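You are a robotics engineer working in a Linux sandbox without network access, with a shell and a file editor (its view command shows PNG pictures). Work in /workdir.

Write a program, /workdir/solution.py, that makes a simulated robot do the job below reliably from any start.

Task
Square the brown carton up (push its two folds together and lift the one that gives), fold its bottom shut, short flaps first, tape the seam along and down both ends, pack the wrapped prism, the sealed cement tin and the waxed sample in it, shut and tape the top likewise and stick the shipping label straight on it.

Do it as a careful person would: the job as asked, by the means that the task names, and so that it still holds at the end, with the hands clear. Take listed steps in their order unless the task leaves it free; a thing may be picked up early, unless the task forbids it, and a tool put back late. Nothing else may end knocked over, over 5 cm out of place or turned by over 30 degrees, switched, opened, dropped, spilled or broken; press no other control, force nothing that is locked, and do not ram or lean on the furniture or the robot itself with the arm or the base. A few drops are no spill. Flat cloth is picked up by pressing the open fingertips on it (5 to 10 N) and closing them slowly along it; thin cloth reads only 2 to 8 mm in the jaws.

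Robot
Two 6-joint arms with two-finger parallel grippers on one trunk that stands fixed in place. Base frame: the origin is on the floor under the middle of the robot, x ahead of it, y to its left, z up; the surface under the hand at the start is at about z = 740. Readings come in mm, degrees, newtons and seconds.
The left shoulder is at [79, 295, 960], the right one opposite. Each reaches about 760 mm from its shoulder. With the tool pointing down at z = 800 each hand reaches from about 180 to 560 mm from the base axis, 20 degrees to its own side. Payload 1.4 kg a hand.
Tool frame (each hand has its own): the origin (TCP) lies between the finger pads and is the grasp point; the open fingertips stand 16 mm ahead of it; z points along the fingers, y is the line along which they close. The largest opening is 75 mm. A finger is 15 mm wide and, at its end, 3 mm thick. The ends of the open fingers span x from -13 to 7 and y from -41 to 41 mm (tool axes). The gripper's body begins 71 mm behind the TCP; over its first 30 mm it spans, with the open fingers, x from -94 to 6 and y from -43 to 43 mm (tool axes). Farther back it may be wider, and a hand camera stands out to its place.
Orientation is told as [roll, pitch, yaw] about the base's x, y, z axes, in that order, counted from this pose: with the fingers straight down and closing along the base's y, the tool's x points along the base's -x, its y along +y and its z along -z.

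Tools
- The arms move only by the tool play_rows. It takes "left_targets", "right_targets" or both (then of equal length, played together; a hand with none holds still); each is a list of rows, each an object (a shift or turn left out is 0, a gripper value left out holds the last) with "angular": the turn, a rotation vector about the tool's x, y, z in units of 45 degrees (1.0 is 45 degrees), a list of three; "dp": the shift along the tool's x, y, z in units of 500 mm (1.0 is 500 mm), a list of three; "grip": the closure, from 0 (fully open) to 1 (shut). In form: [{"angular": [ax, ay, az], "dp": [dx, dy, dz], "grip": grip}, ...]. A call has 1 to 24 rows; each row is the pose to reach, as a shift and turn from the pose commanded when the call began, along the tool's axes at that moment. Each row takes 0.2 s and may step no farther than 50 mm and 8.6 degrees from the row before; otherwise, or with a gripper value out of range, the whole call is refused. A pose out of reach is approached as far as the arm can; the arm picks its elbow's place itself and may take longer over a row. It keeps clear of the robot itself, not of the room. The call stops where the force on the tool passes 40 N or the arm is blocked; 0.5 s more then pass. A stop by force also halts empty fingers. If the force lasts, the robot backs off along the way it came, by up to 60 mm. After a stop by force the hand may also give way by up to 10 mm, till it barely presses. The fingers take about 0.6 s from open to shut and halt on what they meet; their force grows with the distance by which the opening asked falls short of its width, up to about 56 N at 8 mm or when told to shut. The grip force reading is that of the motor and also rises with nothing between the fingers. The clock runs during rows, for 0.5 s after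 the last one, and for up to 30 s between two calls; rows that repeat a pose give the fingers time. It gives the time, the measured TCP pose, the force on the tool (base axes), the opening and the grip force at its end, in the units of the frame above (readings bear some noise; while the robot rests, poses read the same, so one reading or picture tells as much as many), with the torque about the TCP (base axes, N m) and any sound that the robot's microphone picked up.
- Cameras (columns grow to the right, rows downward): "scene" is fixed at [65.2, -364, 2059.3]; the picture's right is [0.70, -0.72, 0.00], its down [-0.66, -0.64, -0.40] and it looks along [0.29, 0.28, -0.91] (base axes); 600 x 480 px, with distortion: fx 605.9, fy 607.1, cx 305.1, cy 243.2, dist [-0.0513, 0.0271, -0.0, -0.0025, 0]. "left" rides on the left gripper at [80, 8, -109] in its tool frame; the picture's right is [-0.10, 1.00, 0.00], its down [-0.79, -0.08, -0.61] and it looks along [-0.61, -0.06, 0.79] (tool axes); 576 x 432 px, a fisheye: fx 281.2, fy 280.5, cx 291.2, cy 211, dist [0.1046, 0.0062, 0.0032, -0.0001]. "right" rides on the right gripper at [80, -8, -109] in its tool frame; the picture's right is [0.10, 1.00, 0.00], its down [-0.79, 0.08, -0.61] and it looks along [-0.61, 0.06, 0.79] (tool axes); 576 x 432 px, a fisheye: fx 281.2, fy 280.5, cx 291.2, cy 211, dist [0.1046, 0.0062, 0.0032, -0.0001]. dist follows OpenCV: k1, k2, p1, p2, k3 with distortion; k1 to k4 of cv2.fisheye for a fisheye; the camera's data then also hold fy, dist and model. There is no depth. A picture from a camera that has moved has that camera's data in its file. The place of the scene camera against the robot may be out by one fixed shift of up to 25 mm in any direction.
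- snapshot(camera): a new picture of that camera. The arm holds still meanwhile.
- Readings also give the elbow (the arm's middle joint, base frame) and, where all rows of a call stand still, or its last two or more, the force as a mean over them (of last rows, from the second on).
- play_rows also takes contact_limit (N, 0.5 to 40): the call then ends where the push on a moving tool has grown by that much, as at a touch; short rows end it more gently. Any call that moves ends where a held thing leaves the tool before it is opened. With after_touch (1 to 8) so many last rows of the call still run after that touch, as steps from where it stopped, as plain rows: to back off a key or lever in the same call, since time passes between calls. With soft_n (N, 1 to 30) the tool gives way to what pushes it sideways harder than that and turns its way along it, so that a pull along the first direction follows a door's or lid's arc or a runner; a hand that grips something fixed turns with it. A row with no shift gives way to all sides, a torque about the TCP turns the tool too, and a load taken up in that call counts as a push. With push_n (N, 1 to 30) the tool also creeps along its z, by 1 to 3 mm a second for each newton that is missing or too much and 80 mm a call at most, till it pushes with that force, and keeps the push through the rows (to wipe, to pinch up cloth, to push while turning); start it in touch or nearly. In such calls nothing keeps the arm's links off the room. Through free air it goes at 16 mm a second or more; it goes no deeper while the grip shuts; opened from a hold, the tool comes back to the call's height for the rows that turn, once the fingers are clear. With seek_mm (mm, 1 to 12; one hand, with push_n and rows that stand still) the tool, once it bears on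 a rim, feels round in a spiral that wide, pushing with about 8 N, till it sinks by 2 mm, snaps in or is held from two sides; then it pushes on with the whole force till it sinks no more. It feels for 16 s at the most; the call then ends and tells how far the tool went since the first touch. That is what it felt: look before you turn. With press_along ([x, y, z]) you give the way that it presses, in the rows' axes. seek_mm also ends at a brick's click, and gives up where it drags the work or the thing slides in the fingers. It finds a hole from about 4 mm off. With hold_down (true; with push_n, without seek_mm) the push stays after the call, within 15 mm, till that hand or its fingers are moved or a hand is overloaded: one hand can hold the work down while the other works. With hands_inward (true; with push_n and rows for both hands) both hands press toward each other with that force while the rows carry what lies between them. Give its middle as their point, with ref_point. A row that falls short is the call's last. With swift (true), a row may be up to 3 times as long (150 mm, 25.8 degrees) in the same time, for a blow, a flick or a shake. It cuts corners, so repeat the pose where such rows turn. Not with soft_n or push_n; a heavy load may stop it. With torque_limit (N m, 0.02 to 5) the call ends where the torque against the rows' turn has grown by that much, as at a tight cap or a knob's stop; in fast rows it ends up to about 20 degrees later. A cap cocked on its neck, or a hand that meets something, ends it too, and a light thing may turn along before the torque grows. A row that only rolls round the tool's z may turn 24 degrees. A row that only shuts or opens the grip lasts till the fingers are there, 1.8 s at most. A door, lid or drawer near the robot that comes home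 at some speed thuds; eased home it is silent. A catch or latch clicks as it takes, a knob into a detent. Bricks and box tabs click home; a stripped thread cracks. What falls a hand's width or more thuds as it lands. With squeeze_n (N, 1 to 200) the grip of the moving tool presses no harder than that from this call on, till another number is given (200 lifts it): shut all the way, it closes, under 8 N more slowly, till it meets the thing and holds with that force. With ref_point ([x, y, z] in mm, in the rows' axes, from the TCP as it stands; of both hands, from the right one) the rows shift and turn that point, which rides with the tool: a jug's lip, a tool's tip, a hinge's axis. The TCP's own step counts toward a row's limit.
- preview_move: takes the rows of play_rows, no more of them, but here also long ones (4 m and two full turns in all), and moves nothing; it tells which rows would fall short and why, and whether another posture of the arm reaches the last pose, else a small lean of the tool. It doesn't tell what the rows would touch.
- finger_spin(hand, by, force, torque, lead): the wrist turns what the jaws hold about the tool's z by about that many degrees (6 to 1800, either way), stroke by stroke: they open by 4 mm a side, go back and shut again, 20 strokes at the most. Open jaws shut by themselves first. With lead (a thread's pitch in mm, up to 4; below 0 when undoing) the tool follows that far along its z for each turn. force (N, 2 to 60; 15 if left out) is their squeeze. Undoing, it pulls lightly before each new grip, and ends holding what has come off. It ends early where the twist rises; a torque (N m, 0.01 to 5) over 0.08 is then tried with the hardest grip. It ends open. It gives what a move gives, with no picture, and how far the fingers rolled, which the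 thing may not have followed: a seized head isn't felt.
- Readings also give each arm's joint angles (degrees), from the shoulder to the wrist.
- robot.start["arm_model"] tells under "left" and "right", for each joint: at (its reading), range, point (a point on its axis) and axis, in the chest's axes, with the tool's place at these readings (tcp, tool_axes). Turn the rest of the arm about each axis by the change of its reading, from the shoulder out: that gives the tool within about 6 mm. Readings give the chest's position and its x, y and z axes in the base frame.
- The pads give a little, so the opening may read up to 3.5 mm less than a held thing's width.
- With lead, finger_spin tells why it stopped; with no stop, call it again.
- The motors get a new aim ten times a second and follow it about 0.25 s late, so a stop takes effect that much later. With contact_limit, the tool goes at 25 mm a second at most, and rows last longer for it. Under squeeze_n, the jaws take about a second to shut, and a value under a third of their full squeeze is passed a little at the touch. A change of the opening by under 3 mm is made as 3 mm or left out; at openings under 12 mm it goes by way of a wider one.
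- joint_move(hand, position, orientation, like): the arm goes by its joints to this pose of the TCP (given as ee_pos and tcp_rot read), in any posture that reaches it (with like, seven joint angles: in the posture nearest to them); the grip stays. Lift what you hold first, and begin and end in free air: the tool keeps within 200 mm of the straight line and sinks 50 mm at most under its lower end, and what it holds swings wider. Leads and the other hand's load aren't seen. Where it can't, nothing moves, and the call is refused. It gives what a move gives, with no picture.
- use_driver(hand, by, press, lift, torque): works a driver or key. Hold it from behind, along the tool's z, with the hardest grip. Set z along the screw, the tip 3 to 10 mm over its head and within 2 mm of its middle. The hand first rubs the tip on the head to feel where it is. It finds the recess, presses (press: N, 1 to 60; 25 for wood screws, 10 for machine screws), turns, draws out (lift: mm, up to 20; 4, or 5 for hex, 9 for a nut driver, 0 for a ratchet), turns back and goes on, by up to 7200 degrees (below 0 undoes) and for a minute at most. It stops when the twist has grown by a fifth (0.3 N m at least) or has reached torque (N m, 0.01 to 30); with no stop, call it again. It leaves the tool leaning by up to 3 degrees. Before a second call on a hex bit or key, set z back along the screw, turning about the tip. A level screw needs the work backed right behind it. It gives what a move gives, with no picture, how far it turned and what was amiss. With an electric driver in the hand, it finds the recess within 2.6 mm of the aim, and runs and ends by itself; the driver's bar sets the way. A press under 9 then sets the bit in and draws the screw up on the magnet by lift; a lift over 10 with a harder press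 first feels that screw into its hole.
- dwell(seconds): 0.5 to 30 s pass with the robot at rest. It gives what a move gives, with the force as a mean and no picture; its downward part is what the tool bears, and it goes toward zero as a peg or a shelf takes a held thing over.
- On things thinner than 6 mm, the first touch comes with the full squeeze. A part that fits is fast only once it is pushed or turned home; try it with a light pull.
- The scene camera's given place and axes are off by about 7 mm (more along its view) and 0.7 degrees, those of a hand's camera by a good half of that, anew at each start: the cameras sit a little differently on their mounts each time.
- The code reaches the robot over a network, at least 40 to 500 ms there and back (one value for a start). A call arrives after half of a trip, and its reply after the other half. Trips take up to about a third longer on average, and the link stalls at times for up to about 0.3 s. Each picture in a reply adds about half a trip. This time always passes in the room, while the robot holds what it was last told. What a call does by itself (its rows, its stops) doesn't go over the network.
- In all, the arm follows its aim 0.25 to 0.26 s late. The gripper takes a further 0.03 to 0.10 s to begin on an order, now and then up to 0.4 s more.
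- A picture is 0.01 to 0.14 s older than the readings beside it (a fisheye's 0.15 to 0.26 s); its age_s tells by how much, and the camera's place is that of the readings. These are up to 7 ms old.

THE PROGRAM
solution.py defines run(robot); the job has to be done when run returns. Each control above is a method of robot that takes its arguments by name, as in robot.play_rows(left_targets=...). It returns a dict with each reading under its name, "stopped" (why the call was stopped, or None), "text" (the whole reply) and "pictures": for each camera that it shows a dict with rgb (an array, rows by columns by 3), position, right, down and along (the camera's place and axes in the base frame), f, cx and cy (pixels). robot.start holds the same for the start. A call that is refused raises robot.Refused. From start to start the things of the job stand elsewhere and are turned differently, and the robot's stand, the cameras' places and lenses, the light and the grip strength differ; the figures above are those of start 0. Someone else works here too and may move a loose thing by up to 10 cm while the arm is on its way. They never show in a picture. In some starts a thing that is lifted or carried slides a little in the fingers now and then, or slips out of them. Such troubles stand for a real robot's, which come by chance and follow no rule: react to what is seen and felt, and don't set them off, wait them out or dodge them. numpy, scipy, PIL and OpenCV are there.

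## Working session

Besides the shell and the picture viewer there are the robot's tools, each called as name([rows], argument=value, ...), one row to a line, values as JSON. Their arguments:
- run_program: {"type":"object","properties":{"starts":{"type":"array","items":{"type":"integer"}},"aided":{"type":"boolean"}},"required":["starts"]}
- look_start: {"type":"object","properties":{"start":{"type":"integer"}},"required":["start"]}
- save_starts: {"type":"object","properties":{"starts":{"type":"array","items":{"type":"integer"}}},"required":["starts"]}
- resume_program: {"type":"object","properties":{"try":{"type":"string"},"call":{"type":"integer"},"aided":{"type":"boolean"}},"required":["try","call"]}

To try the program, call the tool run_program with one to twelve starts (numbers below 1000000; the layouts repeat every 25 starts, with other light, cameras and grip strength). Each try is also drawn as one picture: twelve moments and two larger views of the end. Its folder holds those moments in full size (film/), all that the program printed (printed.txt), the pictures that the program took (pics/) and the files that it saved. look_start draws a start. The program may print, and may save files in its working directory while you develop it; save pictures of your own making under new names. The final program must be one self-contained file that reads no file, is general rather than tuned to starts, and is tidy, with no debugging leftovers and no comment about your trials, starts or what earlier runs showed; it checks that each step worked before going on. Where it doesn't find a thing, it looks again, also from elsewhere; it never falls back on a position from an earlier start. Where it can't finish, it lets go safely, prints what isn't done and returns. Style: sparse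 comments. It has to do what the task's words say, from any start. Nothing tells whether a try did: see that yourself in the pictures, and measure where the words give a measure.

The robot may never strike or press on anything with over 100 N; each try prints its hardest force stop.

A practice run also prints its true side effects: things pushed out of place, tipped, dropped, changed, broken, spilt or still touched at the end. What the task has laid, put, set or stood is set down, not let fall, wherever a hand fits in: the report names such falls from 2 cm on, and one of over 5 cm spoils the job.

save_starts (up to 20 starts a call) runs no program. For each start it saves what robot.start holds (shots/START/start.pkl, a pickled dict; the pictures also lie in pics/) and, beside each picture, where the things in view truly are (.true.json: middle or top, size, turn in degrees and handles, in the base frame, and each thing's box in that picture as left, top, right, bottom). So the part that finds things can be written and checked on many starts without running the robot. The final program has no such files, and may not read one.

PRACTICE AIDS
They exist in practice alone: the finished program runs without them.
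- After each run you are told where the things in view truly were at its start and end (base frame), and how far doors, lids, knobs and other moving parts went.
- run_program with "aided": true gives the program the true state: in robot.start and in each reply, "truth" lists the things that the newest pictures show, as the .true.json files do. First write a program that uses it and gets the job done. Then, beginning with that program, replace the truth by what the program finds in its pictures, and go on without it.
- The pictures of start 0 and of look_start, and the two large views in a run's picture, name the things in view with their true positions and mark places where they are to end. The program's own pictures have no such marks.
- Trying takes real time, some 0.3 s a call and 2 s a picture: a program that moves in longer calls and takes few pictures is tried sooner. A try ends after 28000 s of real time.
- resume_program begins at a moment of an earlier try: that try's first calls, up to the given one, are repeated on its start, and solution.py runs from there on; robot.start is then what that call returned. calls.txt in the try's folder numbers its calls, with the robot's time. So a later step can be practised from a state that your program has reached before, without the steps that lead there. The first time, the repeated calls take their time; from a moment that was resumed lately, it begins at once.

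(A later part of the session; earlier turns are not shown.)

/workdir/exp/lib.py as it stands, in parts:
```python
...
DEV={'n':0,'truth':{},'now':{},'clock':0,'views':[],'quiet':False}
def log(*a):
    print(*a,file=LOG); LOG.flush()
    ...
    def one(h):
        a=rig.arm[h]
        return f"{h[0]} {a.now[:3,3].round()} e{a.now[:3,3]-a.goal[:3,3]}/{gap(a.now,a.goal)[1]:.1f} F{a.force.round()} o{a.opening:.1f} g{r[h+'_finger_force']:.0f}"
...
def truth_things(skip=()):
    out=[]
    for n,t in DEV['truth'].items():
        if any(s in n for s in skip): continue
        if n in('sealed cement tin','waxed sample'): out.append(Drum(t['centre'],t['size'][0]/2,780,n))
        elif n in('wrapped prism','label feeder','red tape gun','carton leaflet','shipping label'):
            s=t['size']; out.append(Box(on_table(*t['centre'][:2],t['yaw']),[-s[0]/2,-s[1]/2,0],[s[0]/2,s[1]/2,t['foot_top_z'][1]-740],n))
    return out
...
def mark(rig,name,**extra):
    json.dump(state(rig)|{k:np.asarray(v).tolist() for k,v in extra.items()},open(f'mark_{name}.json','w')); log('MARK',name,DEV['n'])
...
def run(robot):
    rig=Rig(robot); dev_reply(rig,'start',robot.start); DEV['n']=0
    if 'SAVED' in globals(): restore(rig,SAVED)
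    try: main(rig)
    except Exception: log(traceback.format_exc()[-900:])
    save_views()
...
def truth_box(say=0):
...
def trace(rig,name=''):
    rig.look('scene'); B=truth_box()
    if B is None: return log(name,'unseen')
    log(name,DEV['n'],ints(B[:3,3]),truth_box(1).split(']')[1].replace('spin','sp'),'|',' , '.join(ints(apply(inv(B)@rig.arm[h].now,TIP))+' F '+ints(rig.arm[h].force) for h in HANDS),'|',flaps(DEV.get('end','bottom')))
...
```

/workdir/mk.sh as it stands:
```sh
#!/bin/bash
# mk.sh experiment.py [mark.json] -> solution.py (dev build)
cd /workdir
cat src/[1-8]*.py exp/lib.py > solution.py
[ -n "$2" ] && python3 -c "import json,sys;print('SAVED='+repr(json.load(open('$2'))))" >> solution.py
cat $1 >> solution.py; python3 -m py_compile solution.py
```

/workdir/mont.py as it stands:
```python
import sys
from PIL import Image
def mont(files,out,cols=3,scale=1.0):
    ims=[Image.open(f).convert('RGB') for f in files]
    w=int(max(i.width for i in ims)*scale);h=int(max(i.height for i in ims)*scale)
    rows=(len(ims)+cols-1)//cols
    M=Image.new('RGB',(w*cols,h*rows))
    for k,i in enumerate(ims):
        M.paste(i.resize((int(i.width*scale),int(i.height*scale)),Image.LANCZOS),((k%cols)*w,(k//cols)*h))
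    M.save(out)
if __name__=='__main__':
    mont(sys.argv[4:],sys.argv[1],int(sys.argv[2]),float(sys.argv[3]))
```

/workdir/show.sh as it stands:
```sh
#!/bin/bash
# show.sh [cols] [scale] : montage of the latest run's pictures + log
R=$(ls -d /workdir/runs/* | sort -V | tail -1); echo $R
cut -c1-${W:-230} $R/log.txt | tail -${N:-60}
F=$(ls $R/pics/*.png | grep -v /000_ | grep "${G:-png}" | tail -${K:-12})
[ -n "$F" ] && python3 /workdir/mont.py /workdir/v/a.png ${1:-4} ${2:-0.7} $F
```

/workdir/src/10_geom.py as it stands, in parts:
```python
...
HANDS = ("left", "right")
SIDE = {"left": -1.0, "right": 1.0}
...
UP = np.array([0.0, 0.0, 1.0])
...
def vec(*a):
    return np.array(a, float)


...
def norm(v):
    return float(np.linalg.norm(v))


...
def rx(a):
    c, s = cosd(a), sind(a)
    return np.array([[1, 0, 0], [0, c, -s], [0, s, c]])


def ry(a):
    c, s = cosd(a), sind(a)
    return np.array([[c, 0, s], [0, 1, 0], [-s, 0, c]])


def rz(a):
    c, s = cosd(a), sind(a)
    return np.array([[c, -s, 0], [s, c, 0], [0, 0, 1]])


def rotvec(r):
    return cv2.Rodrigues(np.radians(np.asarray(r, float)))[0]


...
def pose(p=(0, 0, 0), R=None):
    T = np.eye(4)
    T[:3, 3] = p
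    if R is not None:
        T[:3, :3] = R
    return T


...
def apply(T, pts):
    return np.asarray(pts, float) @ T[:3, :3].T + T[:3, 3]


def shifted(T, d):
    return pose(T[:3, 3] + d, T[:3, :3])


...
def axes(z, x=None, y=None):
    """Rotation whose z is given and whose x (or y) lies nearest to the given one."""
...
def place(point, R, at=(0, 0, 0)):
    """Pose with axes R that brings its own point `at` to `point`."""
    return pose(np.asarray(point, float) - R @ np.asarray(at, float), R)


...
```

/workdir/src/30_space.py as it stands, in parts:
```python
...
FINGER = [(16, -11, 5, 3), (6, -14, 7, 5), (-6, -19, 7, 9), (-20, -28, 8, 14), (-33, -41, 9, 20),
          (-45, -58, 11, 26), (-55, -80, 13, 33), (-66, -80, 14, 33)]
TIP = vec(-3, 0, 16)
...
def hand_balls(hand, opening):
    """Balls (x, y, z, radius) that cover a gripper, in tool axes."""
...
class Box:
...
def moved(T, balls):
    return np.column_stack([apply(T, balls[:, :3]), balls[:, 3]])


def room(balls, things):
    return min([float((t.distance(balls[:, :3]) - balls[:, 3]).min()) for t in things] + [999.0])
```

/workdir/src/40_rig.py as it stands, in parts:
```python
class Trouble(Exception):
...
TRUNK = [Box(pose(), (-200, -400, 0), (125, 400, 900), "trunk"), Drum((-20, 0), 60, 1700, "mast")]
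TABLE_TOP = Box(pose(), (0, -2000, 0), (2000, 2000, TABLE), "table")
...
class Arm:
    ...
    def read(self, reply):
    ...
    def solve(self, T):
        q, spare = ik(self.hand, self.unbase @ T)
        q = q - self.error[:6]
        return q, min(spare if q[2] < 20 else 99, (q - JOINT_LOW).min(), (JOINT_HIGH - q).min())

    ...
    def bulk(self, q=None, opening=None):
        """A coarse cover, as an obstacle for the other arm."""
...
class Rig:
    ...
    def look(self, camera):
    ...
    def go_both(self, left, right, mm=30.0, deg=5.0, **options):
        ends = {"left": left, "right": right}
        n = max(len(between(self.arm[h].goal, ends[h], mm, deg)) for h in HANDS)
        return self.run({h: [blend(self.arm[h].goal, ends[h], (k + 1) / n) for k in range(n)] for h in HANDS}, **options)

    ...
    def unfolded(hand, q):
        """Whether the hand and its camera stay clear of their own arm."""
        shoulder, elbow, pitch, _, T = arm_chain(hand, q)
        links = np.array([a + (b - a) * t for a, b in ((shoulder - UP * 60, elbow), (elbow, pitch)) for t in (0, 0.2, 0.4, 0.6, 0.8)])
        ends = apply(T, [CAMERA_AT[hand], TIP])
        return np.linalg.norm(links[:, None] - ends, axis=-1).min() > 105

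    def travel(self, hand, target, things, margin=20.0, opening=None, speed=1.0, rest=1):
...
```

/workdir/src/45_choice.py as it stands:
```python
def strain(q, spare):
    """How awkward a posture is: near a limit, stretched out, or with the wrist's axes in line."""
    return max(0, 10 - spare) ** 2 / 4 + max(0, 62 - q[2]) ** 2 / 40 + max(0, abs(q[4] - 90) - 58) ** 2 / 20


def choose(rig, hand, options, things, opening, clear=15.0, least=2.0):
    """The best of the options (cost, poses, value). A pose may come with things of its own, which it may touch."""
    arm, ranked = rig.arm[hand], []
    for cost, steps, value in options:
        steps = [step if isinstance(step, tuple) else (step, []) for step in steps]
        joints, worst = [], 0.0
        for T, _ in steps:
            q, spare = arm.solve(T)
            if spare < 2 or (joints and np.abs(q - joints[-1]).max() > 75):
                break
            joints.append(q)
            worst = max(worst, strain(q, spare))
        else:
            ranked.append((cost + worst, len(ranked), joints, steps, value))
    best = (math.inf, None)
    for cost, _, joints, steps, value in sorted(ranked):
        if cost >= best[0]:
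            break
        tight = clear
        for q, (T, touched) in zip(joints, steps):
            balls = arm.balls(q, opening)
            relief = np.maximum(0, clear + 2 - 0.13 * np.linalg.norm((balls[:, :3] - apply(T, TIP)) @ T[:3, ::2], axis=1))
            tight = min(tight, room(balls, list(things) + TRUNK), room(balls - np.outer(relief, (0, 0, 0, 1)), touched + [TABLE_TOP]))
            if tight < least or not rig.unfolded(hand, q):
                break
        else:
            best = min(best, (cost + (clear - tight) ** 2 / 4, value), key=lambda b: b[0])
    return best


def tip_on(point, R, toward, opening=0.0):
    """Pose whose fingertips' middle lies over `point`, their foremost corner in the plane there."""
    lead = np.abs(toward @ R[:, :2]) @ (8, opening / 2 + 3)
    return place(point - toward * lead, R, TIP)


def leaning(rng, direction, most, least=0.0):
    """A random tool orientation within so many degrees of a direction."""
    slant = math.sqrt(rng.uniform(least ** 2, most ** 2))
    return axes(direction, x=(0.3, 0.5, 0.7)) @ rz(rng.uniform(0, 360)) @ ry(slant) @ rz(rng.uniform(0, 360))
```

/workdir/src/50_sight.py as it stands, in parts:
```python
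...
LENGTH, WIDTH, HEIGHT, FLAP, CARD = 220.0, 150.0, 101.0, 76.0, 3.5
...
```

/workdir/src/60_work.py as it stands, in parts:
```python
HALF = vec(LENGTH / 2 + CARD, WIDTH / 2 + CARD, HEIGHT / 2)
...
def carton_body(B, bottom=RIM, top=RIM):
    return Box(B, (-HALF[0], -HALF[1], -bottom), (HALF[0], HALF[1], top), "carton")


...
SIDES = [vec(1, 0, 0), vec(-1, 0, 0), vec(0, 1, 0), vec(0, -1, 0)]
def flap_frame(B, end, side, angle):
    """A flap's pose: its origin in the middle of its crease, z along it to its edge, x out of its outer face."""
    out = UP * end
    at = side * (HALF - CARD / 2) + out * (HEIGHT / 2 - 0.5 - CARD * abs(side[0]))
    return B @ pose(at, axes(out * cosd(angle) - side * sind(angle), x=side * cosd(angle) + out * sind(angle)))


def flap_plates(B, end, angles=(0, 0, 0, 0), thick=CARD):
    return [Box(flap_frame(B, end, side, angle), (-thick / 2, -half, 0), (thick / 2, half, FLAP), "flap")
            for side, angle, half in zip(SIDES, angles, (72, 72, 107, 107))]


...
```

View /workdir/v/a.png

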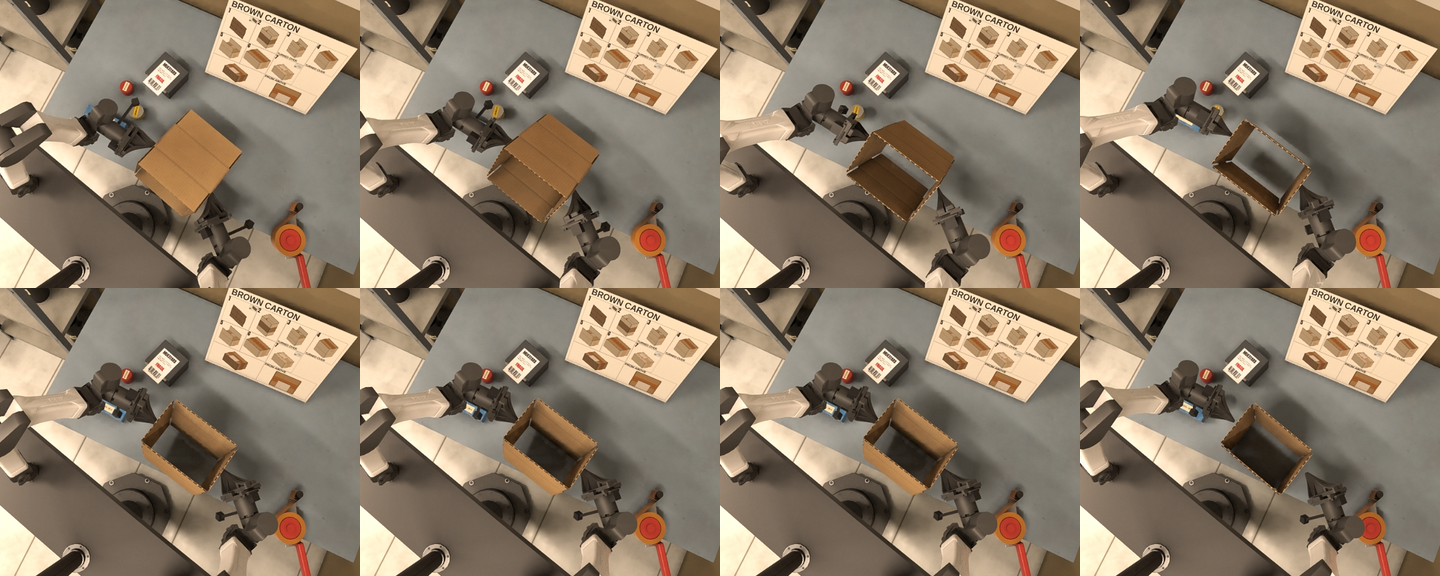

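```bash
cd /workdir
python3 - <<'E'
s=open('src/45_choice.py').read()
old=s[s.index("def choose("):s.index("def tip_on")]
new='''def rank(rig, hand, options, things, opening, count=1, clear=15.0, least=2.0):
    """The best of the options (cost, poses, value). A pose may come with things of its own, which it may touch."""
    arm, ranked = rig.arm[hand], []
    for cost, steps, value in options:
        steps = [step if isinstance(step, tuple) else (step, []) for step in steps]
        joints, worst = [], 0.0
        for T, _ in steps:
            q, spare = arm.solve(T)
            if spare < 2 or (joints and np.abs(q - joints[-1]).max() > 75):
                break
            joints.append(q)
            worst = max(worst, strain(q, spare))
        else:
            ranked.append((cost + worst, len(ranked), joints, steps, value))
    best = []
    for cost, _, joints, steps, value in sorted(ranked):
        if len(best) == count and cost >= best[-1][0]:
            break
        tight = clear
        for q, (T, touched) in zip(joints, steps):
            balls = arm.balls(q, opening)
            relief = np.maximum(0, clear + 2 - 0.13 * np.linalg.norm((balls[:, :3] - apply(T, TIP)) @ T[:3, ::2], axis=1))
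            tight = min(tight, room(balls, list(things) + TRUNK), room(balls - np.outer(relief, (0, 0, 0, 1)), touched + [TABLE_TOP]))
            if tight < least or not rig.unfolded(hand, q):
                break
        else:
            best = sorted(best + [(cost + (clear - tight) ** 2 / 4, value, joints)], key=lambda b: b[0])[:count]
    return best


def choose(rig, hand, options, things, opening, **margins):
    return (rank(rig, hand, options, things, opening, **margins) or [(math.inf, None)])[0][:2]


def choose_pair(rig, options, things, openings):
    """The best options for both hands at once: they have to keep clear of each other, too."""
    found = [[(cost, value, [rig.arm[h].bulk(q, openings[h]) for q in joints])
              for cost, value, joints in rank(rig, h, options(h), things, openings[h], 12)] for h in HANDS]
    best = (math.inf, None)
    for a in found[0]:
        for b in found[1]:
            if a[0] + b[0] < best[0]:
                tight = min(room(one.balls, [other]) for one, other in zip(a[2], b[2]))
                cost = a[0] + b[0] + max(0, 25 - tight) ** 2 / 20
                if tight > 0 and cost < best[0]:
                    best = (cost, {"left": a[1], "right": b[1]})
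    return best


'''
open('src/45_choice.py','w').write(s.replace(old,new))
s=open('src/60_work.py').read()
s+='''

def wall_plates(B):
    return [Box(B, side * (HALF - CARD) - HALF * (1 - abs(side)), side * HALF + HALF * (1 - abs(side)), "wall") for side in SIDES]


def fold_pair(rig, B, end, pair, angles, last, things, radius=58.0):
    """Folds two opposite flaps (0: the short ones, 1: the long ones) inward at once, so that the pushes cancel."""
    def plates(angle):
        now = list(angles)
        now[2 * pair:2 * pair + 2] = angle, angle
        return wall_plates(B) + flap_plates(B, end, now)

    def touch(side, leans, angle, off=0.0):
        F = flap_frame(B, end, side, angle)
        R = rotvec(np.cross(leans[0][:, 2], UP) * leans[1] * angle / last) @ leans[0]
        return tip_on(apply(F, (CARD / 2 + off, 0, radius)), R, -F[:3, 0]), -F[:3, 0]

    stations = [(a, off, plates(a)) for a, off in ((0, 18), (0, 0), (last / 2, 0), (last, 0))]

    def options(sign, h):
        inward = -SIDE[h] * B[:3, 0]
        side = SIDES[2 * pair] * SIDE[h] * sign
        for _ in range(500):
            R = leaning(rig.rng, inward * 0.75 - UP, 30)
            way = functools.partial(touch, side, (R, rig.rng.uniform(-20, 5)))
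            yield abs(R[:, 2] @ B[:3, 1]) * 10, [(way(a, off)[0], body) for a, off, body in stations], way

    cost, ways = min((choose_pair(rig, functools.partial(options, sign), things, dict.fromkeys(HANDS, 0))
                      for sign in (1, -1)[:pair + 1]), key=lambda b: b[0])
    log("fold", pair, cost)  # dev
    if ways is None:
        raise Trouble("the flaps are out of reach")
    for h in HANDS:
        rig.travel(h, ways[h](0, 18)[0], things + [carton_body(B)], opening=0)
    force = (2.6, 3.8)[pair]
    steps = ([(0, off, 0) for off in (12, 6, 0)] + [(a, 0, force * min(1, a / 55)) for a in np.linspace(5, last, round(last / 5))]
             + [(last, 0, force)] * 2 + [(last - a, a / 4, force * (1 - a / 55)) for a in range(5, 56, 10)])
    DEV['chunk'] = DEV.get('fold')  # dev
    rig.run({h: [ways[h](a, off)[0] for a, off, _ in steps] for h in HANDS},
            push={h: [ways[h](a, off)[1] * f for a, off, f in steps] for h in HANDS})
    DEV['chunk'] = 0  # dev
    rig.go_both(*[shifted(rig.arm[h].goal, UP * 50 + SIDE[h] * B[:3, 0] * 60) for h in HANDS])
'''
open('src/60_work.py','w').write(s)
E
cat > exp/e21.py <<'E'
def main(rig):
    DEV['quiet']=True; rig.look('scene'); B=truth_box(); TH=truth_things(); DEV['fold']=6
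    fold_pair(rig,B,-1,0,(0,0,0,0),138,TH); trace(rig,'short'); mark(rig,'short')
    fold_pair(rig,truth_box(),-1,1,(85,85,0,0),92,TH); trace(rig,'long'); mark(rig,'long')
E
./mk.sh exp/e21.py runs/055_start20/mark_stand.json
```

```text
(no output)
```

resume_program(try="055_start20", call=89, aided=true)

```text
start 20: the program ran to its end; ended at 223 s after 33 calls; force stops 0; side effects: none; picture: runs/056_start20/film.png
truly, at the start (base frame, mm): brown carton middle [463.0, -23.0, 742.0], turned -74.0 degrees; wrapped prism middle [385.0, 274.0, 760.0], turned -79.0 degrees; brown carton inside top [420.0, -35.0, 818.0], turned -74.0 degrees; sealed cement tin middle [476.0, 202.0, 760.0], turned -155.0 degrees; waxed sample middle [526.0, 292.0, 760.0], turned -165.0 degrees; shipping label middle [624.0, 200.0, 815.0], turned -95.0 degrees; brown carton left bottom flap middle [371.0, -13.0, 748.0], turned to 0.0 degrees (shut 90.0, open 0.0); brown carton front bottom flap middle [377.0, -48.0, 742.0], turned to 0.0 degrees (shut 90.0, open 0.0); brown carton left wall middle [453.0, 11.0, 748.0], turned to 2.0 degrees (shut 90.0, open 0.0); brown carton back bottom flap middle [419.0, -191.0, 751.0], turned to 0.0 degrees (shut 90.0, open 0.0); brown carton back wall middle [505.0, -167.0, 751.0], turned to 178.0 degrees (shut 90.0, open 0.0); brown carton left top flap middle [534.0, 35.0, 748.0], turned to 0.0 degrees (shut 90.0, open 0.0); brown carton front top flap middle [548.0, 2.0, 742.0], turned to 0.0 degrees (shut 90.0, open 0.0); label feeder middle [650.0, 198.0, 777.0], turned -95.0 degrees; brown carton back top flap middle [590.0, -142.0, 751.0], turned to 0.0 degrees (shut 90.0, open 0.0)
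truly, at the end (base frame, mm): brown carton middle [372.0, -106.0, 866.0], turned -55.0 degrees; wrapped prism middle [385.0, 274.0, 760.0], turned -79.0 degrees; brown carton inside top [434.0, -62.0, 911.0], turned -55.0 degrees; sealed cement tin middle [476.0, 202.0, 760.0], turned -155.0 degrees; waxed sample middle [526.0, 292.0, 760.0], turned -165.0 degrees; shipping label middle [624.0, 200.0, 815.0], turned -95.0 degrees; brown carton back bottom flap middle [499.0, -21.0, 955.0], turned to 1.4 degrees (shut 90.0, open 0.0); brown carton front bottom flap middle [372.0, -106.0, 955.0], turned to 1.2 degrees (shut 90.0, open 0.0); brown carton left bottom flap middle [391.0, -2.0, 926.0], turned to 70.2 degrees (shut 90.0, open 0.0); brown carton right bottom flap middle [480.0, -125.0, 926.0], turned to 70.2 degrees (shut 90.0, open 0.0); brown carton back wall middle [499.0, -21.0, 866.0], turned to 91.6 degrees (shut 90.0, open 0.0); brown carton left wall middle [371.0, 28.0, 866.0], turned to 88.4 degrees (shut 90.0, open 0.0); brown carton right wall middle [500.0, -155.0, 866.0], turned to 88.4 degrees (shut 90.0, open 0.0); brown carton back top flap middle [499.0, -21.0, 778.0], turned to 0.9 degrees (shut 90.0, open 0.0); brown carton front top flap middle [371.0, -106.0, 778.0], turned to -1.0 degrees (shut 90.0, open 0.0); brown carton left top flap middle [372.0, 27.0, 782.0], turned to 1.2 degrees (shut 90.0, open 0.0)
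truly, parts that move: brown carton left bottom flap turns from 90 (shut) to 0 (open) degrees: 0 at the start, 0 to 130.5 on the way, 70.2 at the end; brown carton front bottom flap turns from 90 (shut) to 0 (open) degrees: 0 at the start, 0 to 8.5 on the way, 1.2 at the end; brown carton left wall turns from 90 (shut) to 0 (open) degrees: 2 at the start, 2 to 91.5 on the way, 88.4 at the end; brown carton back bottom flap turns from 90 (shut) to 0 (open) degrees: 0 at the start, 0 to 8.4 on the way, 1.4 at the end; brown carton back wall turns from 90 (shut) to 0 (open) degrees: 178 at the start, 88.5 to 178 on the way, 91.6 at the end; brown carton left top flap turns from 90 (shut) to 0 (open) degrees: 0 at the start, 0 to 1.2 on the way, 1.2 at the end; brown carton front top flap turns from 90 (shut) to 0 (open) degrees: 0 at the start, -12.5 to 0.6 on the way, -1 at the end; brown carton back top flap turns from 90 (shut) to 0 (open) degrees: 0 at the start, 0 to 11 on the way, 0.9 at the end
```

```bash
cd /workdir && K=12 ./show.sh 4 0.6
```

```text
/workdir/runs/056_start20
fold 0 3.805122643502438
 94 433 -62 866  yaw -92.0 sp -180.0 tip -0.0 th 90.8 | -108 -1 -104 F -3 4 -1 , 111 1 -105 F -3 -2 0 | 6 6 0 0
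 96 433 -62 866  yaw -92.0 sp -180.0 tip -0.0 th 90.8 | -93 0 -89 F -1 6 2 , 94 -3 -91 F 0 -5 3 | 25 24 0 0
 98 433 -62 866  yaw -91.9 sp -180.0 tip -0.0 th 90.8 | -70 0 -67 F 0 3 5 , 72 -2 -71 F -1 -4 6 | 61 61 0 0
 100 434 -62 866  yaw -91.8 sp -179.9 tip -0.0 th 90.8 | -65 0 -44 F 0 2 7 , 67 -2 -45 F -1 -2 6 | 103 100 0 0
 102 434 -62 866  yaw -91.8 sp -179.9 tip -0.0 th 90.8 | -60 3 -16 F 0 -3 4 , 59 0 -17 F 0 1 3 | 129 130 0 0
 104 434 -62 866  yaw -91.8 sp -179.9 tip -0.0 th 90.8 | -52 -2 -39 F -2 1 0 , 55 -2 -38 F 0 0 0 | 108 103 0 0
 106 434 -63 866  yaw -91.8 sp -179.9 tip 0.0 th 90.6 | -54 -1 -70 F 0 1 -1 , 55 1 -71 F 0 0 -1 | 72 72 0 0
short 108 434 -63 866  yaw -91.8 sp -179.9 tip 0.0 th 90.6 | -116 -1 -122 F -1 0 -1 , 117 1 -122 F 0 0 -1 | 70 70 0 0
MARK short 108
fold 1 12.254528919982953
 112 425 -58 866  yaw -88.0 sp 180.0 tip -0.0 th 89.5 | 1 -93 -105 F 7 -2 1 , -2 76 -108 F -5 -2 0 | 70 70 7 7
 114 431 -54 866  yaw -84.8 sp 180.0 tip -0.0 th 89.9 | 2 -91 -105 F 13 0 2 , -2 74 -103 F -14 -5 10 | 71 70 8 8
 116 437 -53 866  yaw -84.1 sp -179.9 tip -0.0 th 89.9 | 2 -92 -105 F 15 1 6 , -6 78 -90 F -15 -4 19 | 71 71 8 8
 118 443 -52 865  yaw -84.0 sp -179.9 tip 0.0 th 89.9 | 3 -93 -106 F 13 3 5 , -7 79 -89 F -15 -3 15 | 71 71 8 8
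 120 432 -63 867  yaw -75.5 sp -179.9 tip -0.0 th 89.1 | 12 -78 -115 F -2 3 -1 , -12 77 -101 F 2 0 2 | 71 70 4 6
long 122 435 -63 866  yaw -54.8 sp -180.0 tip -0.0 th 88.4 | -12 -84 -162 F 0 1 -1 , 9 84 -162 F 0 1 -2 | 70 70 1 1
MARK long 122
```

View /workdir/v/a.png

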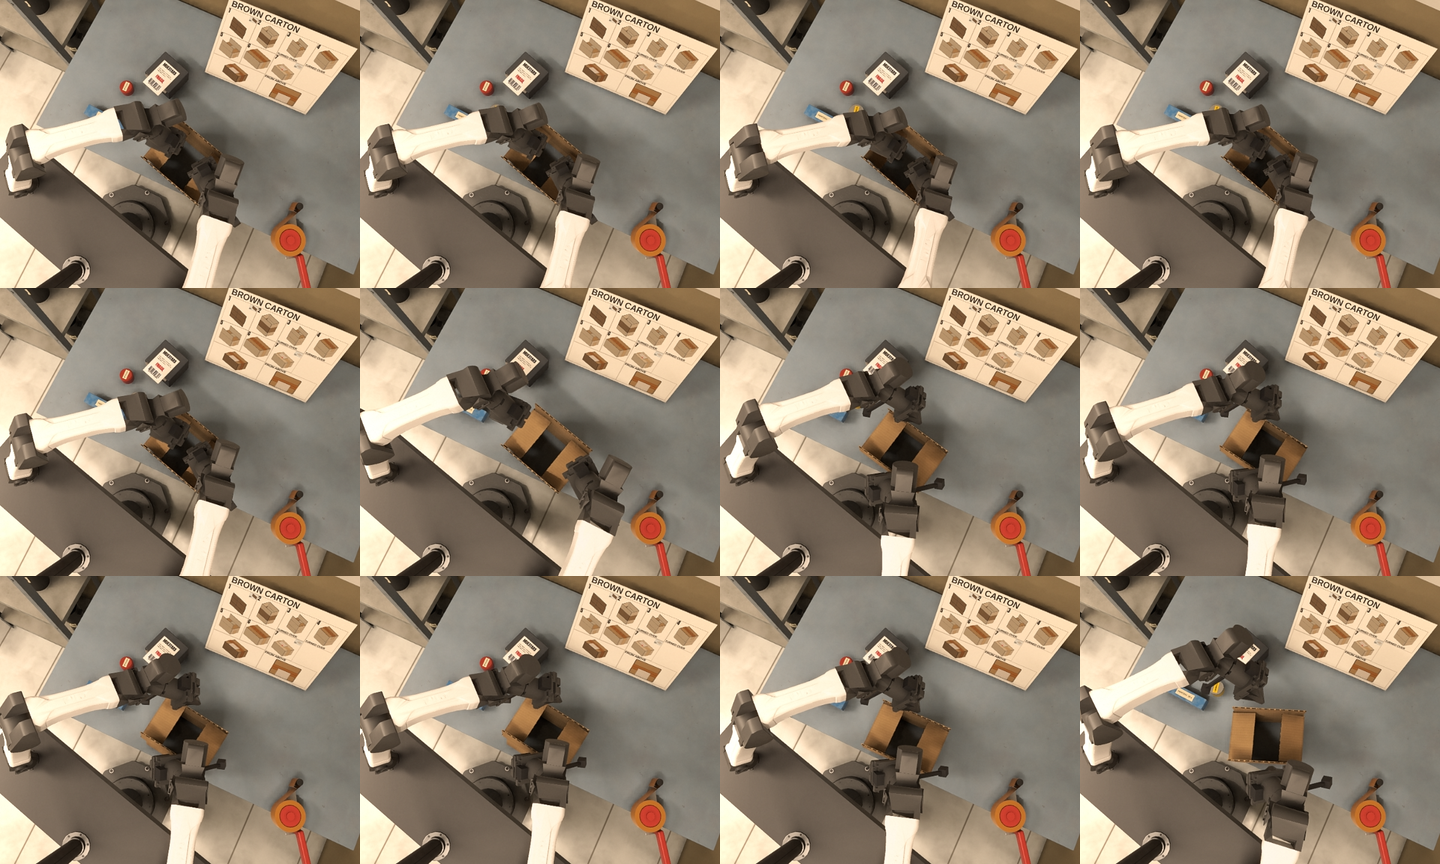

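```bash
cd /workdir
cat > exp/k2.py <<'E'
from dev import *
F=np.array(FINGER,float); zs=np.linspace(16,-66,20); P=[]
for z in zs:
    x0,x1,t=[np.interp(-z,-F[:,0],F[:,k]) for k in(1,2,3)]
    for s in(-1,1):
        P+= [(x1,s*(37.5+t),z),(x1,s*37.5,z),(x0,s*37.5,z),(x0,s*(40.5),z)]
P=np.array(P); HB=hand_balls('left',75)
def pressed(W,s):
    a=111.75-s*W[:,0]; r=np.hypot(a,W[:,2]); m=(r<74)&(abs(W[:,1])<70)
    return np.degrees(np.arctan2(a[m],W[m,2])).max() if m.any() else 0
def free(W,s):
    a=76.75-s*W[:,1]; h=W[:,2]-3.5; r=np.hypot(a,h); m=(r<78+W[:,3])&(abs(W[:,0])<107+W[:,3])
    return (np.degrees(np.arctan2(a[m],h[m]))-np.degrees((W[m,3]+2)/r[m])).min() if m.any() else 90
for a in(25,33,40,48):
  for b in(5,15,25,35):
   best=(-99,)
   for c in(-30,-15,0,15,30):
    R=rx(b)@ry(-a)@rz(c)@axes(-UP,x=(0,-1,0))
    for x in range(5,50,5):
      for z in range(-45,5,5):
        T=pose((x,-10,z),R); W=apply(T,P)
        A=[pressed(W+d,s) for d in((-9,0,-5),(9,0,-5),(-9,0,5),(9,0,5)) for s in(-1,1)]
        m=min(min(A)-90,128-max(A))
        if m<-6: continue
        for y in range(-50,20,4):
            B=moved(pose((x,y,z),R),HB)
            if free(B,-1)>2: best=max(best,(round(m+free(B,1)/3,1),round(m),c,x,y,z,round(free(B,1)),round(pressed(W,-1)),round(pressed(W,1)))); break
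   print(a,b,best)
E
PYTHONPATH=. python3 exp/k2.py
```

```text
Traceback (most recent call last):
  File "/workdir/exp/k2.py", line 1, in <module>
    from dev import *
  File "/workdir/dev.py", line 6, in <module>
    for _f in sorted(glob.glob('/workdir/src/[1-8]*.py')): exec(compile(open(_f).read(),_f,'exec'))
                                                           ~~~~^^^^^^^^^^^^^^^^^^^^^^^^^^^^^^^^^^^^
  File "/workdir/src/10_geom.py", line 4, in <module>
    import cv2
ModuleNotFoundError: No module named 'cv2'
```

```bash
cd /workdir && echo $PYTHONPATH; cat > py.sh <<'E'
#!/bin/bash
cd /workdir; PYTHONPATH=$PYTHONPATH:/workdir OMP_NUM_THREADS=1 OPENBLAS_NUM_THREADS=1 python3 "$@"
E
chmod +x py.sh; ./py.sh exp/k2.py
```

```text
25 5 (np.float64(12.7), 3, 0, 10, -50, -10, 28, 105, 98)
25 15 (np.float64(7.0), -3, 15, 10, -34, -5, 29, 101, 92)
25 25 (-99,)
25 35 (-99,)
33 5 (np.float64(1.4), 1, 30, 25, -22, -10, 1, 98, 96)
33 15 (-99,)
33 25 (-99,)
33 35 (-99,)
40 5 (np.float64(-63.6), -4, -30, 30, 18, -35, -180, 121, 122)
40 15 (-99,)
40 25 (np.float64(-5.1), 0, -30, 20, 14, -30, -14, 115, 120)
40 35 (np.float64(9.3), 8, -30, 10, 14, -20, 3, 107, 112)
48 5 (np.float64(-53.3), 6, -30, 40, 18, -20, -177, 115, 105)
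48 15 (np.float64(-9.7), 3, -30, 35, 10, -25, -37, 117, 114)
48 25 (np.float64(7.8), 10, -30, 35, 6, -15, -6, 105, 108)
48 35 (np.float64(9.1), 9, -30, 15, 14, -15, 0, 106, 106)
```

```bash
cd /workdir && cat > exp/k2.py <<'E'
from dev import *
from scipy.optimize import minimize
F=np.array(FINGER,float); zs=np.linspace(16,-66,20); P=[]
for z in zs:
    x0,x1,t=[np.interp(-z,-F[:,0],F[:,k]) for k in(1,2,3)]
    for s in(-1,1):
        P+= [(x1,s*(37.5+t),z,0),(x1,s*37.5,z,0),(x0,s*37.5,z,0),(x0,s*(40.5),z,0)]
HB=np.vstack([P,hand_balls('left',75)]); cam=HB[:,0]>30
def pressed(W,s):
    a=111.75-s*W[:,0]; r=np.hypot(a,W[:,2]); m=(abs(W[:,1])<70)
    return (np.degrees(np.arctan2(a,W[:,2]-W[:,3]))-np.maximum(0,r-74)*8)[m].max() if m.any() else 0
def free(W,s):
    a=76.75-s*W[:,1]; h=W[:,2]-3.5; r=np.hypot(a,h)
    return min(90,(np.degrees(np.arctan2(a,np.maximum(h,1)))-np.degrees((W[:,3]+2)/r)+8*np.maximum(0,r-82-W[:,3])+8*np.maximum(0,abs(W[:,0])-112-W[:,3])).min())
def score(p,a,c,say=0):
    R=rx(p[3])@rz(p[4])@ry(-a)@rz(c)@axes(-UP,x=(0,-1,0)); W=moved(pose(p[:3],R),HB)
    A=[pressed(W+(*d,0),s) for d in((-9,0,-5),(9,0,-5),(-9,0,5),(9,0,5)) for s in(-1,1)]
    m=min(min(A)-88,130-max(A)); f=sorted([free(W,-1),free(W,1)]); v=min(m,f[0],(f[1]-35)/2)+.02*m+.01*f[1]
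    if say: print(a,c,round(v,1),p.round(),'m',round(m),'near/far',round(free(W,-1)),round(free(W,1)),'L/R',round(pressed(W,-1)),round(pressed(W,1)),'cam',round(pressed(W[cam],-1)))
    return -v
rng=np.random.default_rng(0)
for c in(0,-30,-60,-90,30,60,90):
  for a in(20,30,40,50):
    st=sorted(((score(p,a,c),k,p) for k in range(300) for p in[rng.uniform((-10,-50,-40,-30,-25),(80,50,5,30,25))]))[:3]
    b=min((minimize(score,p,(a,c),method='Nelder-Mead',options=dict(maxfev=300,initial_simplex=p+np.vstack([np.zeros(5),np.eye(5)*8]))) for _,_,p in st),key=lambda r:r.fun)
    if b.fun<0: score(b.x,a,c,1)
E
./py.sh exp/k2.py
```

```text
30 0 0.8 [ 33. -45.  -6. -23.   4.] m 4 near/far 36 0 L/R 103 100 cam -410
40 0 0.5 [ 45. -40.  -7. -25.  12.] m 0 near/far 35 0 L/R 112 98 cam -357
20 -30 3.6 [  3. -40.  -3.   4.  35.] m 3 near/far 4 41 L/R 101 97 cam 0
20 30 1.7 [ 28. -44. -14. -10. -22.] m 2 near/far 38 1 L/R 101 117 cam -506
30 30 1.0 [ 42. -42. -10.  -6. -17.] m 1 near/far 36 1 L/R 101 112 cam -467
40 30 2.3 [ 34. -44.  -8.  -8. -14.] m 3 near/far 39 2 L/R 119 98 cam -294
40 60 0.4 [ 37. -32.  -6.  22. -38.] m 1 near/far 35 0 L/R 94 97 cam -437
```

```bash
cd /workdir && cat exp/map.py; ls v | head -40; cat exp/k1.py
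```

```text
exec(open('/workdir/dev.py').read())
ims=[]; S=4.6
for s in range(25):
    v=load_view(f'shots/{s}/pics/000_scene.png'); T=start_truth(s)
    X,Y=np.meshgrid(np.arange(950,50,-S),np.arange(600,-800,-S),indexing='ij')
    px=v.project(np.stack([X,Y,0*X+740],-1)); im=v.sample(px).copy()
    P=lambda p:(int((600-p[1])/S),int((950-p[0])/S))
    for n in('label feeder','carton leaflet','red tape gun','wrapped prism','sealed cement tin','waxed sample','brown carton'):
        if n not in T: continue
        t=T[n]; a,b=t['size'][0]/2,t['size'][1]/2; c=[(-a,-b,0),(a,-b,0),(a,b,0),(-a,b,0)] if n!='brown carton' else [(-110,-126,0),(260,-126,0),(260,126,0),(-110,126,0)]
        cv2.polylines(im,[np.array([P(p) for p in apply(on_table(*t['centre'][:2],t['yaw']),c)])],True,(0,255,0),1)
    for y in(300,-300): cv2.circle(im,P((60,y)),3,(255,0,255),-1)
    cv2.drawMarker(im,P((450,0)),(255,255,0),0,8); cv2.putText(im,str(s),(2,14),0,.5,(255,255,255))
    ims.append(im)
tile(ims,5,'v/a.png')
a.png
b.png
exec(open('/workdir/dev.py').read())
ROLLER=vec(234,-32,0)
def gunpose(S,x,z,psi):
    R=np.column_stack([(-cosd(psi),0,-sind(psi)),(-sind(psi),0,cosd(psi)),(0,1,0)])
    return S@place((x,0,z),R,ROLLER)
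def grasp(x,tilt,rev): return pose((x,0,0),ry(-tilt)@axes(-UP,x=(1 if rev else -1,0,0)))
KEY=[(-122,-45,95),(-110,12,90),(0,12,70),(110,12,35),(122,-50,20)]
for name,Gs in (('nat',[(20,t,0) for t in(0,30,55)]),('rev',[(52,t,1) for t in(-20,0,20,40)])):
  for g in Gs:
    out=[]
    for c in ((470,-80),(400,-200),(540,-280),(560,-50)):
        ok=[]
        for az in range(0,360,10):
            good=True
            for z in(917,847):
                for k in KEY:
                    T=gunpose(pose((*c,z),rz(az)),*k)@grasp(*g); q,sp=ik('right',T)
                    if sp<4 or room(np.vstack([moved(T,hand_balls('right',24)),arm_balls('right',q)[:-3]]),TRUNK+[TABLE_TOP])<5: good=False
            if good: ok.append(az)
        out.append(f"{ok[0]}..{ok[-1]}({len(ok)})" if ok else '-')
    print(name,g,out)
```

```bash
cd /workdir && ./py.sh exp/map.py
```

```text
(no output)
```

View /workdir/v/a.png

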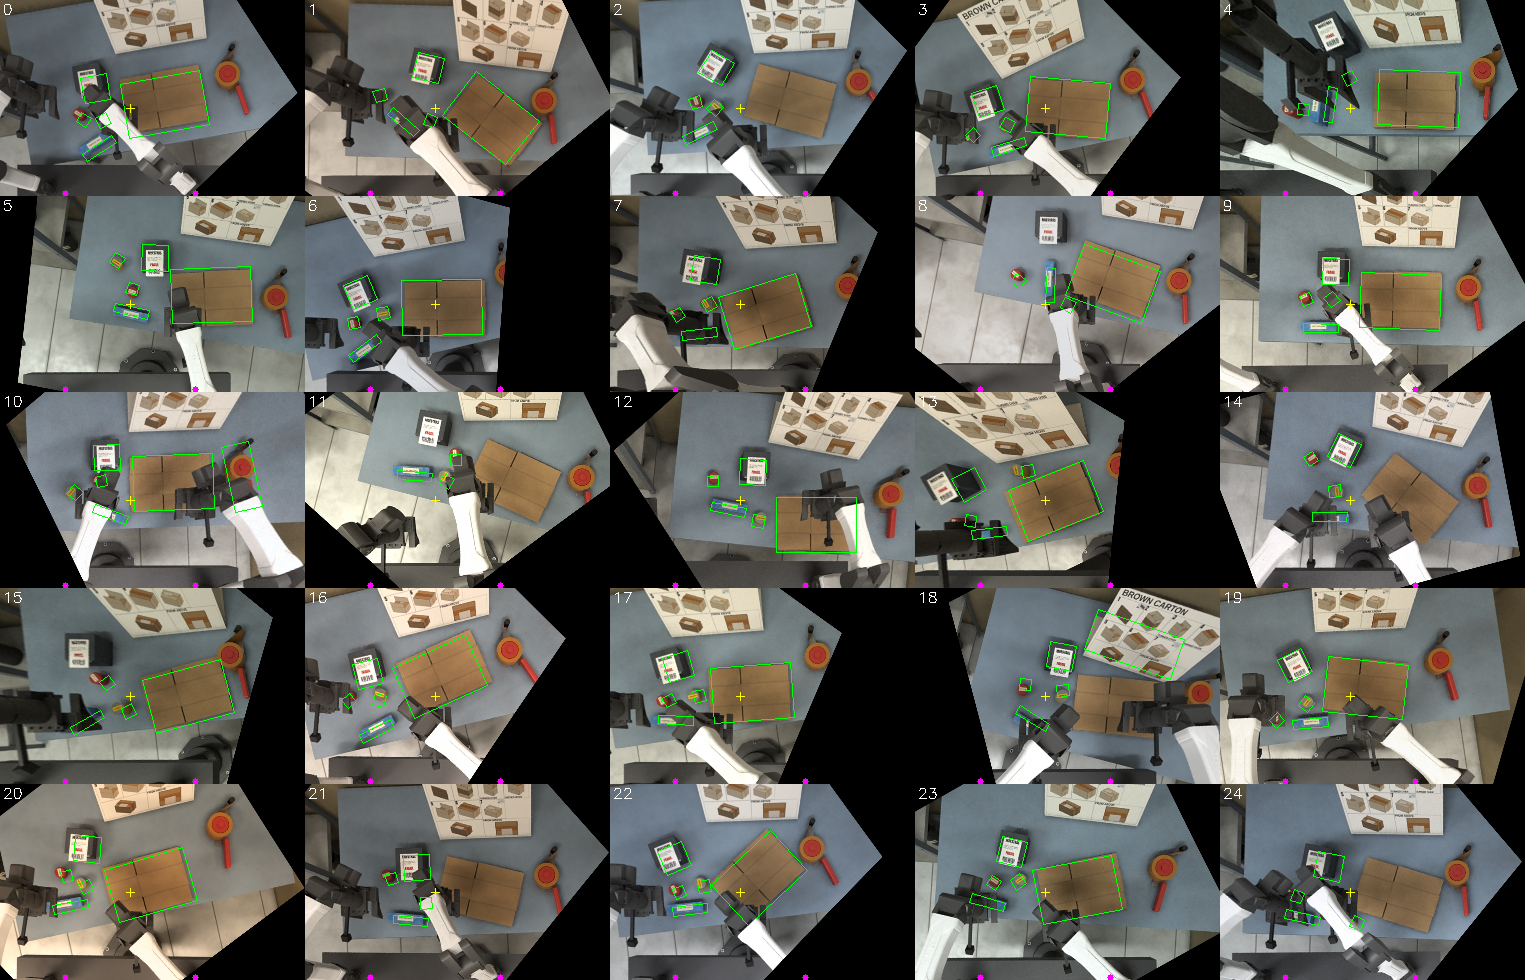

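```bash
cd /workdir && python3 - <<'E'
s=open('exp/k2.py').read()
s=s[:s.index("rng=np.random")]+'''
for b in(10,20,30,40,50):
  for depth in(30,42):
    R=rx(b)@axes(-UP,x=(0,-1,0))
    for y in range(-60,60,3):
        W=moved(place((0,y,-depth),R,TIP),HB)
        if free(W,-1)>2: break
    print(b,depth,'y',y,'far',round(free(W,1)),[round(pressed(W+(d,0,0,0),1)) for d in(-16,-12,-8,-4,0,4,8,12,16)])
'''
s=s.replace("r-74)*8","r-75.5)*30")
open('exp/k3.py','w').write(s)
E
./py.sh exp/k3.py
```

```text
10 30 y -42 far 30 [85, 92, 98, 105, 111, 115, 116, 118, 120]
10 42 y 57 far -87 [94, 98, 104, 108, 114, 118, 123, 126, 128]
20 30 y 57 far -27 [88, 94, 100, 106, 110, 116, 117, 119, 121]
20 42 y 57 far -33 [97, 100, 106, 110, 114, 120, 123, 127, 129]
30 30 y 57 far -11 [92, 97, 103, 106, 112, 117, 118, 120, 122]
30 42 y 57 far -14 [98, 104, 107, 112, 116, 119, 123, 128, 130]
40 30 y 57 far 4 [96, 99, 103, 108, 113, 116, 119, 121, 122]
40 42 y 57 far 4 [103, 107, 110, 113, 117, 121, 124, 127, 130]
50 30 y 57 far 18 [99, 103, 106, 109, 113, 117, 120, 121, 123]
50 42 y 57 far 19 [106, 110, 112, 115, 119, 122, 125, 128, 131]
```

```bash
cd /workdir && python3 - <<'E'
s=open('exp/k2.py').read()
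s=s.replace("def score(","""def near(W,s=-1): return room(W,[Box(pose(),(-107,s*75,-50),(107,s*78.5,80))])
def score(""").replace("f=sorted([free(W,-1),free(W,1)])","f=[near(W),free(W,1)]").replace("round(free(W,-1))","round(near(W))")
s=s.replace("hand_balls('left',75)]);","hand_balls('left',75),[(x,8,-120,8) for x in(5,25,45,65)]]);")
open('exp/k2.py','w').write(s)
s=s[:s.index("rng=np.random")]+'''
for b in(10,20,30,40,50):
  for depth in(30,42):
    R=rx(b)@axes(-UP,x=(0,-1,0))
    for y in range(-50,60,3):
        W=moved(place((0,y,-depth),R,TIP),HB)
        if near(W)>4: break
    print(b,depth,'y',y,'far',round(free(W,1)),[round(pressed(W+(d,0,0,0),1)) for d in(-16,-12,-8,-4,0,4,8,12,16)])
'''
s=s.replace("r-74)*8","r-75.5)*30")
open('exp/k3.py','w').write(s)
E
./py.sh exp/k3.py; ./py.sh exp/k2.py
```

```text
10 30 y -38 far 28 [85, 92, 98, 105, 111, 115, 116, 118, 120]
10 42 y 58 far -100 [94, 98, 104, 108, 114, 118, 123, 126, 128]
20 30 y -26 far 41 [88, 94, 100, 106, 110, 116, 117, 119, 121]
20 42 y 58 far -34 [97, 100, 106, 110, 114, 120, 123, 127, 129]
30 30 y 58 far -12 [92, 97, 103, 106, 112, 117, 118, 120, 122]
30 42 y 58 far -15 [98, 104, 107, 112, 116, 119, 123, 128, 130]
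40 30 y 58 far 3 [96, 99, 103, 108, 113, 116, 119, 121, 122]
40 42 y 58 far 3 [103, 107, 110, 113, 117, 121, 124, 127, 130]
50 30 y 58 far 17 [99, 103, 106, 109, 113, 117, 120, 121, 123]
50 42 y 58 far 18 [106, 110, 112, 115, 119, 122, 125, 128, 131]
20 0 3.6 [ 13. -27.  -6.  25.  12.] m 3 near/far 3 46 L/R 100 97 cam 0
30 0 0.2 [ 23. -49. -20. -23.  35.] m 3 near/far 0 35 L/R 109 114 cam 0
20 -30 4.9 [  4. -27.  -5.  17.  37.] m 4 near/far 4 49 L/R 104 98 cam 0
50 -90 4.0 [ 76. -49.   4.   0.   2.] m 3 near/far 3 47 L/R 99 108 cam 99
30 30 0.6 [ 29. -73. -16.   1. -23.] m 8 near/far 0 35 L/R 102 111 cam 0
20 60 0.2 [ 38. -16. -26.   8.  17.] m 5 near/far 0 35 L/R 106 116 cam -689
30 60 0.1 [ 33. -38. -12.  -6.   5.] m 9 near/far 0 40 L/R 107 111 cam -590
```

```bash
cd /workdir && python3 - <<'E'
s=open('exp/k2.py').read()
s=s[:s.index("def score")]+'''
def score(p,c,say=0):
    R=rx(p[3])@ry(-p[4])@rz(c)@axes(-UP,x=(0,-1,0)); W=moved(pose(p[:3],R),HB)
    A=[pressed(W+(*d,0),s) for d in((-9,0,6),(9,0,6)) for s in(-1,1)]
    m=min(A)-85; f=[near(W),free(W,1)]; v=min(m,f[0]-3,(f[1]-38)/2)
    if say: print(c,round(v,1),p.round(),'m',round(m),'near/far',round(near(W)),round(free(W,1)),'L/R',round(pressed(W,-1)),round(pressed(W,1)),R[:,2].round(2).tolist())
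    return -v
for c in(-30,-15,0,10,20,30,45):
    b=min((minimize(score,p,(c,),method='Nelder-Mead',options=dict(maxfev=700,initial_simplex=p+np.vstack([np.zeros(5),np.eye(5)*6]))) for p in(vec(13,-27,-6,25,20),vec(10,-20,-3,32,20),vec(20,-30,-5,15,28),vec(20,-10,-5,35,28))),key=lambda r:r.fun)
    score(b.x,c,1)
'''
open('exp/k3.py','w').write(s)
E
./py.sh exp/k3.py
```

```text
-30 -4.5 [  8. -31.  -7.  27.  23.] m -5 near/far -2 44 L/R 93 106 [0.39, 0.41, -0.82]
-15 -3.9 [ 12. -19.  -2.  30.  21.] m -4 near/far -1 30 L/R 93 101 [0.36, 0.46, -0.81]
0 1.4 [  8. -34. -18.  19.   4.] m 1 near/far 4 41 L/R 102 117 [0.07, 0.33, -0.94]
10 3.1 [  7. -25.  -2.  30.  18.] m 4 near/far 6 44 L/R 101 94 [0.31, 0.47, -0.83]
20 2.1 [  9. -17.  -3.  26.  17.] m 2 near/far 5 42 L/R 98 93 [0.29, 0.41, -0.86]
30 -3.0 [ 14. -25.  -6.  25.  21.] m 0 near/far 0 38 L/R 100 91 [0.37, 0.4, -0.84]
45 -3.7 [ 21. -13.  -5.  31.  17.] m -4 near/far -1 31 L/R 99 89 [0.3, 0.5, -0.82]
```

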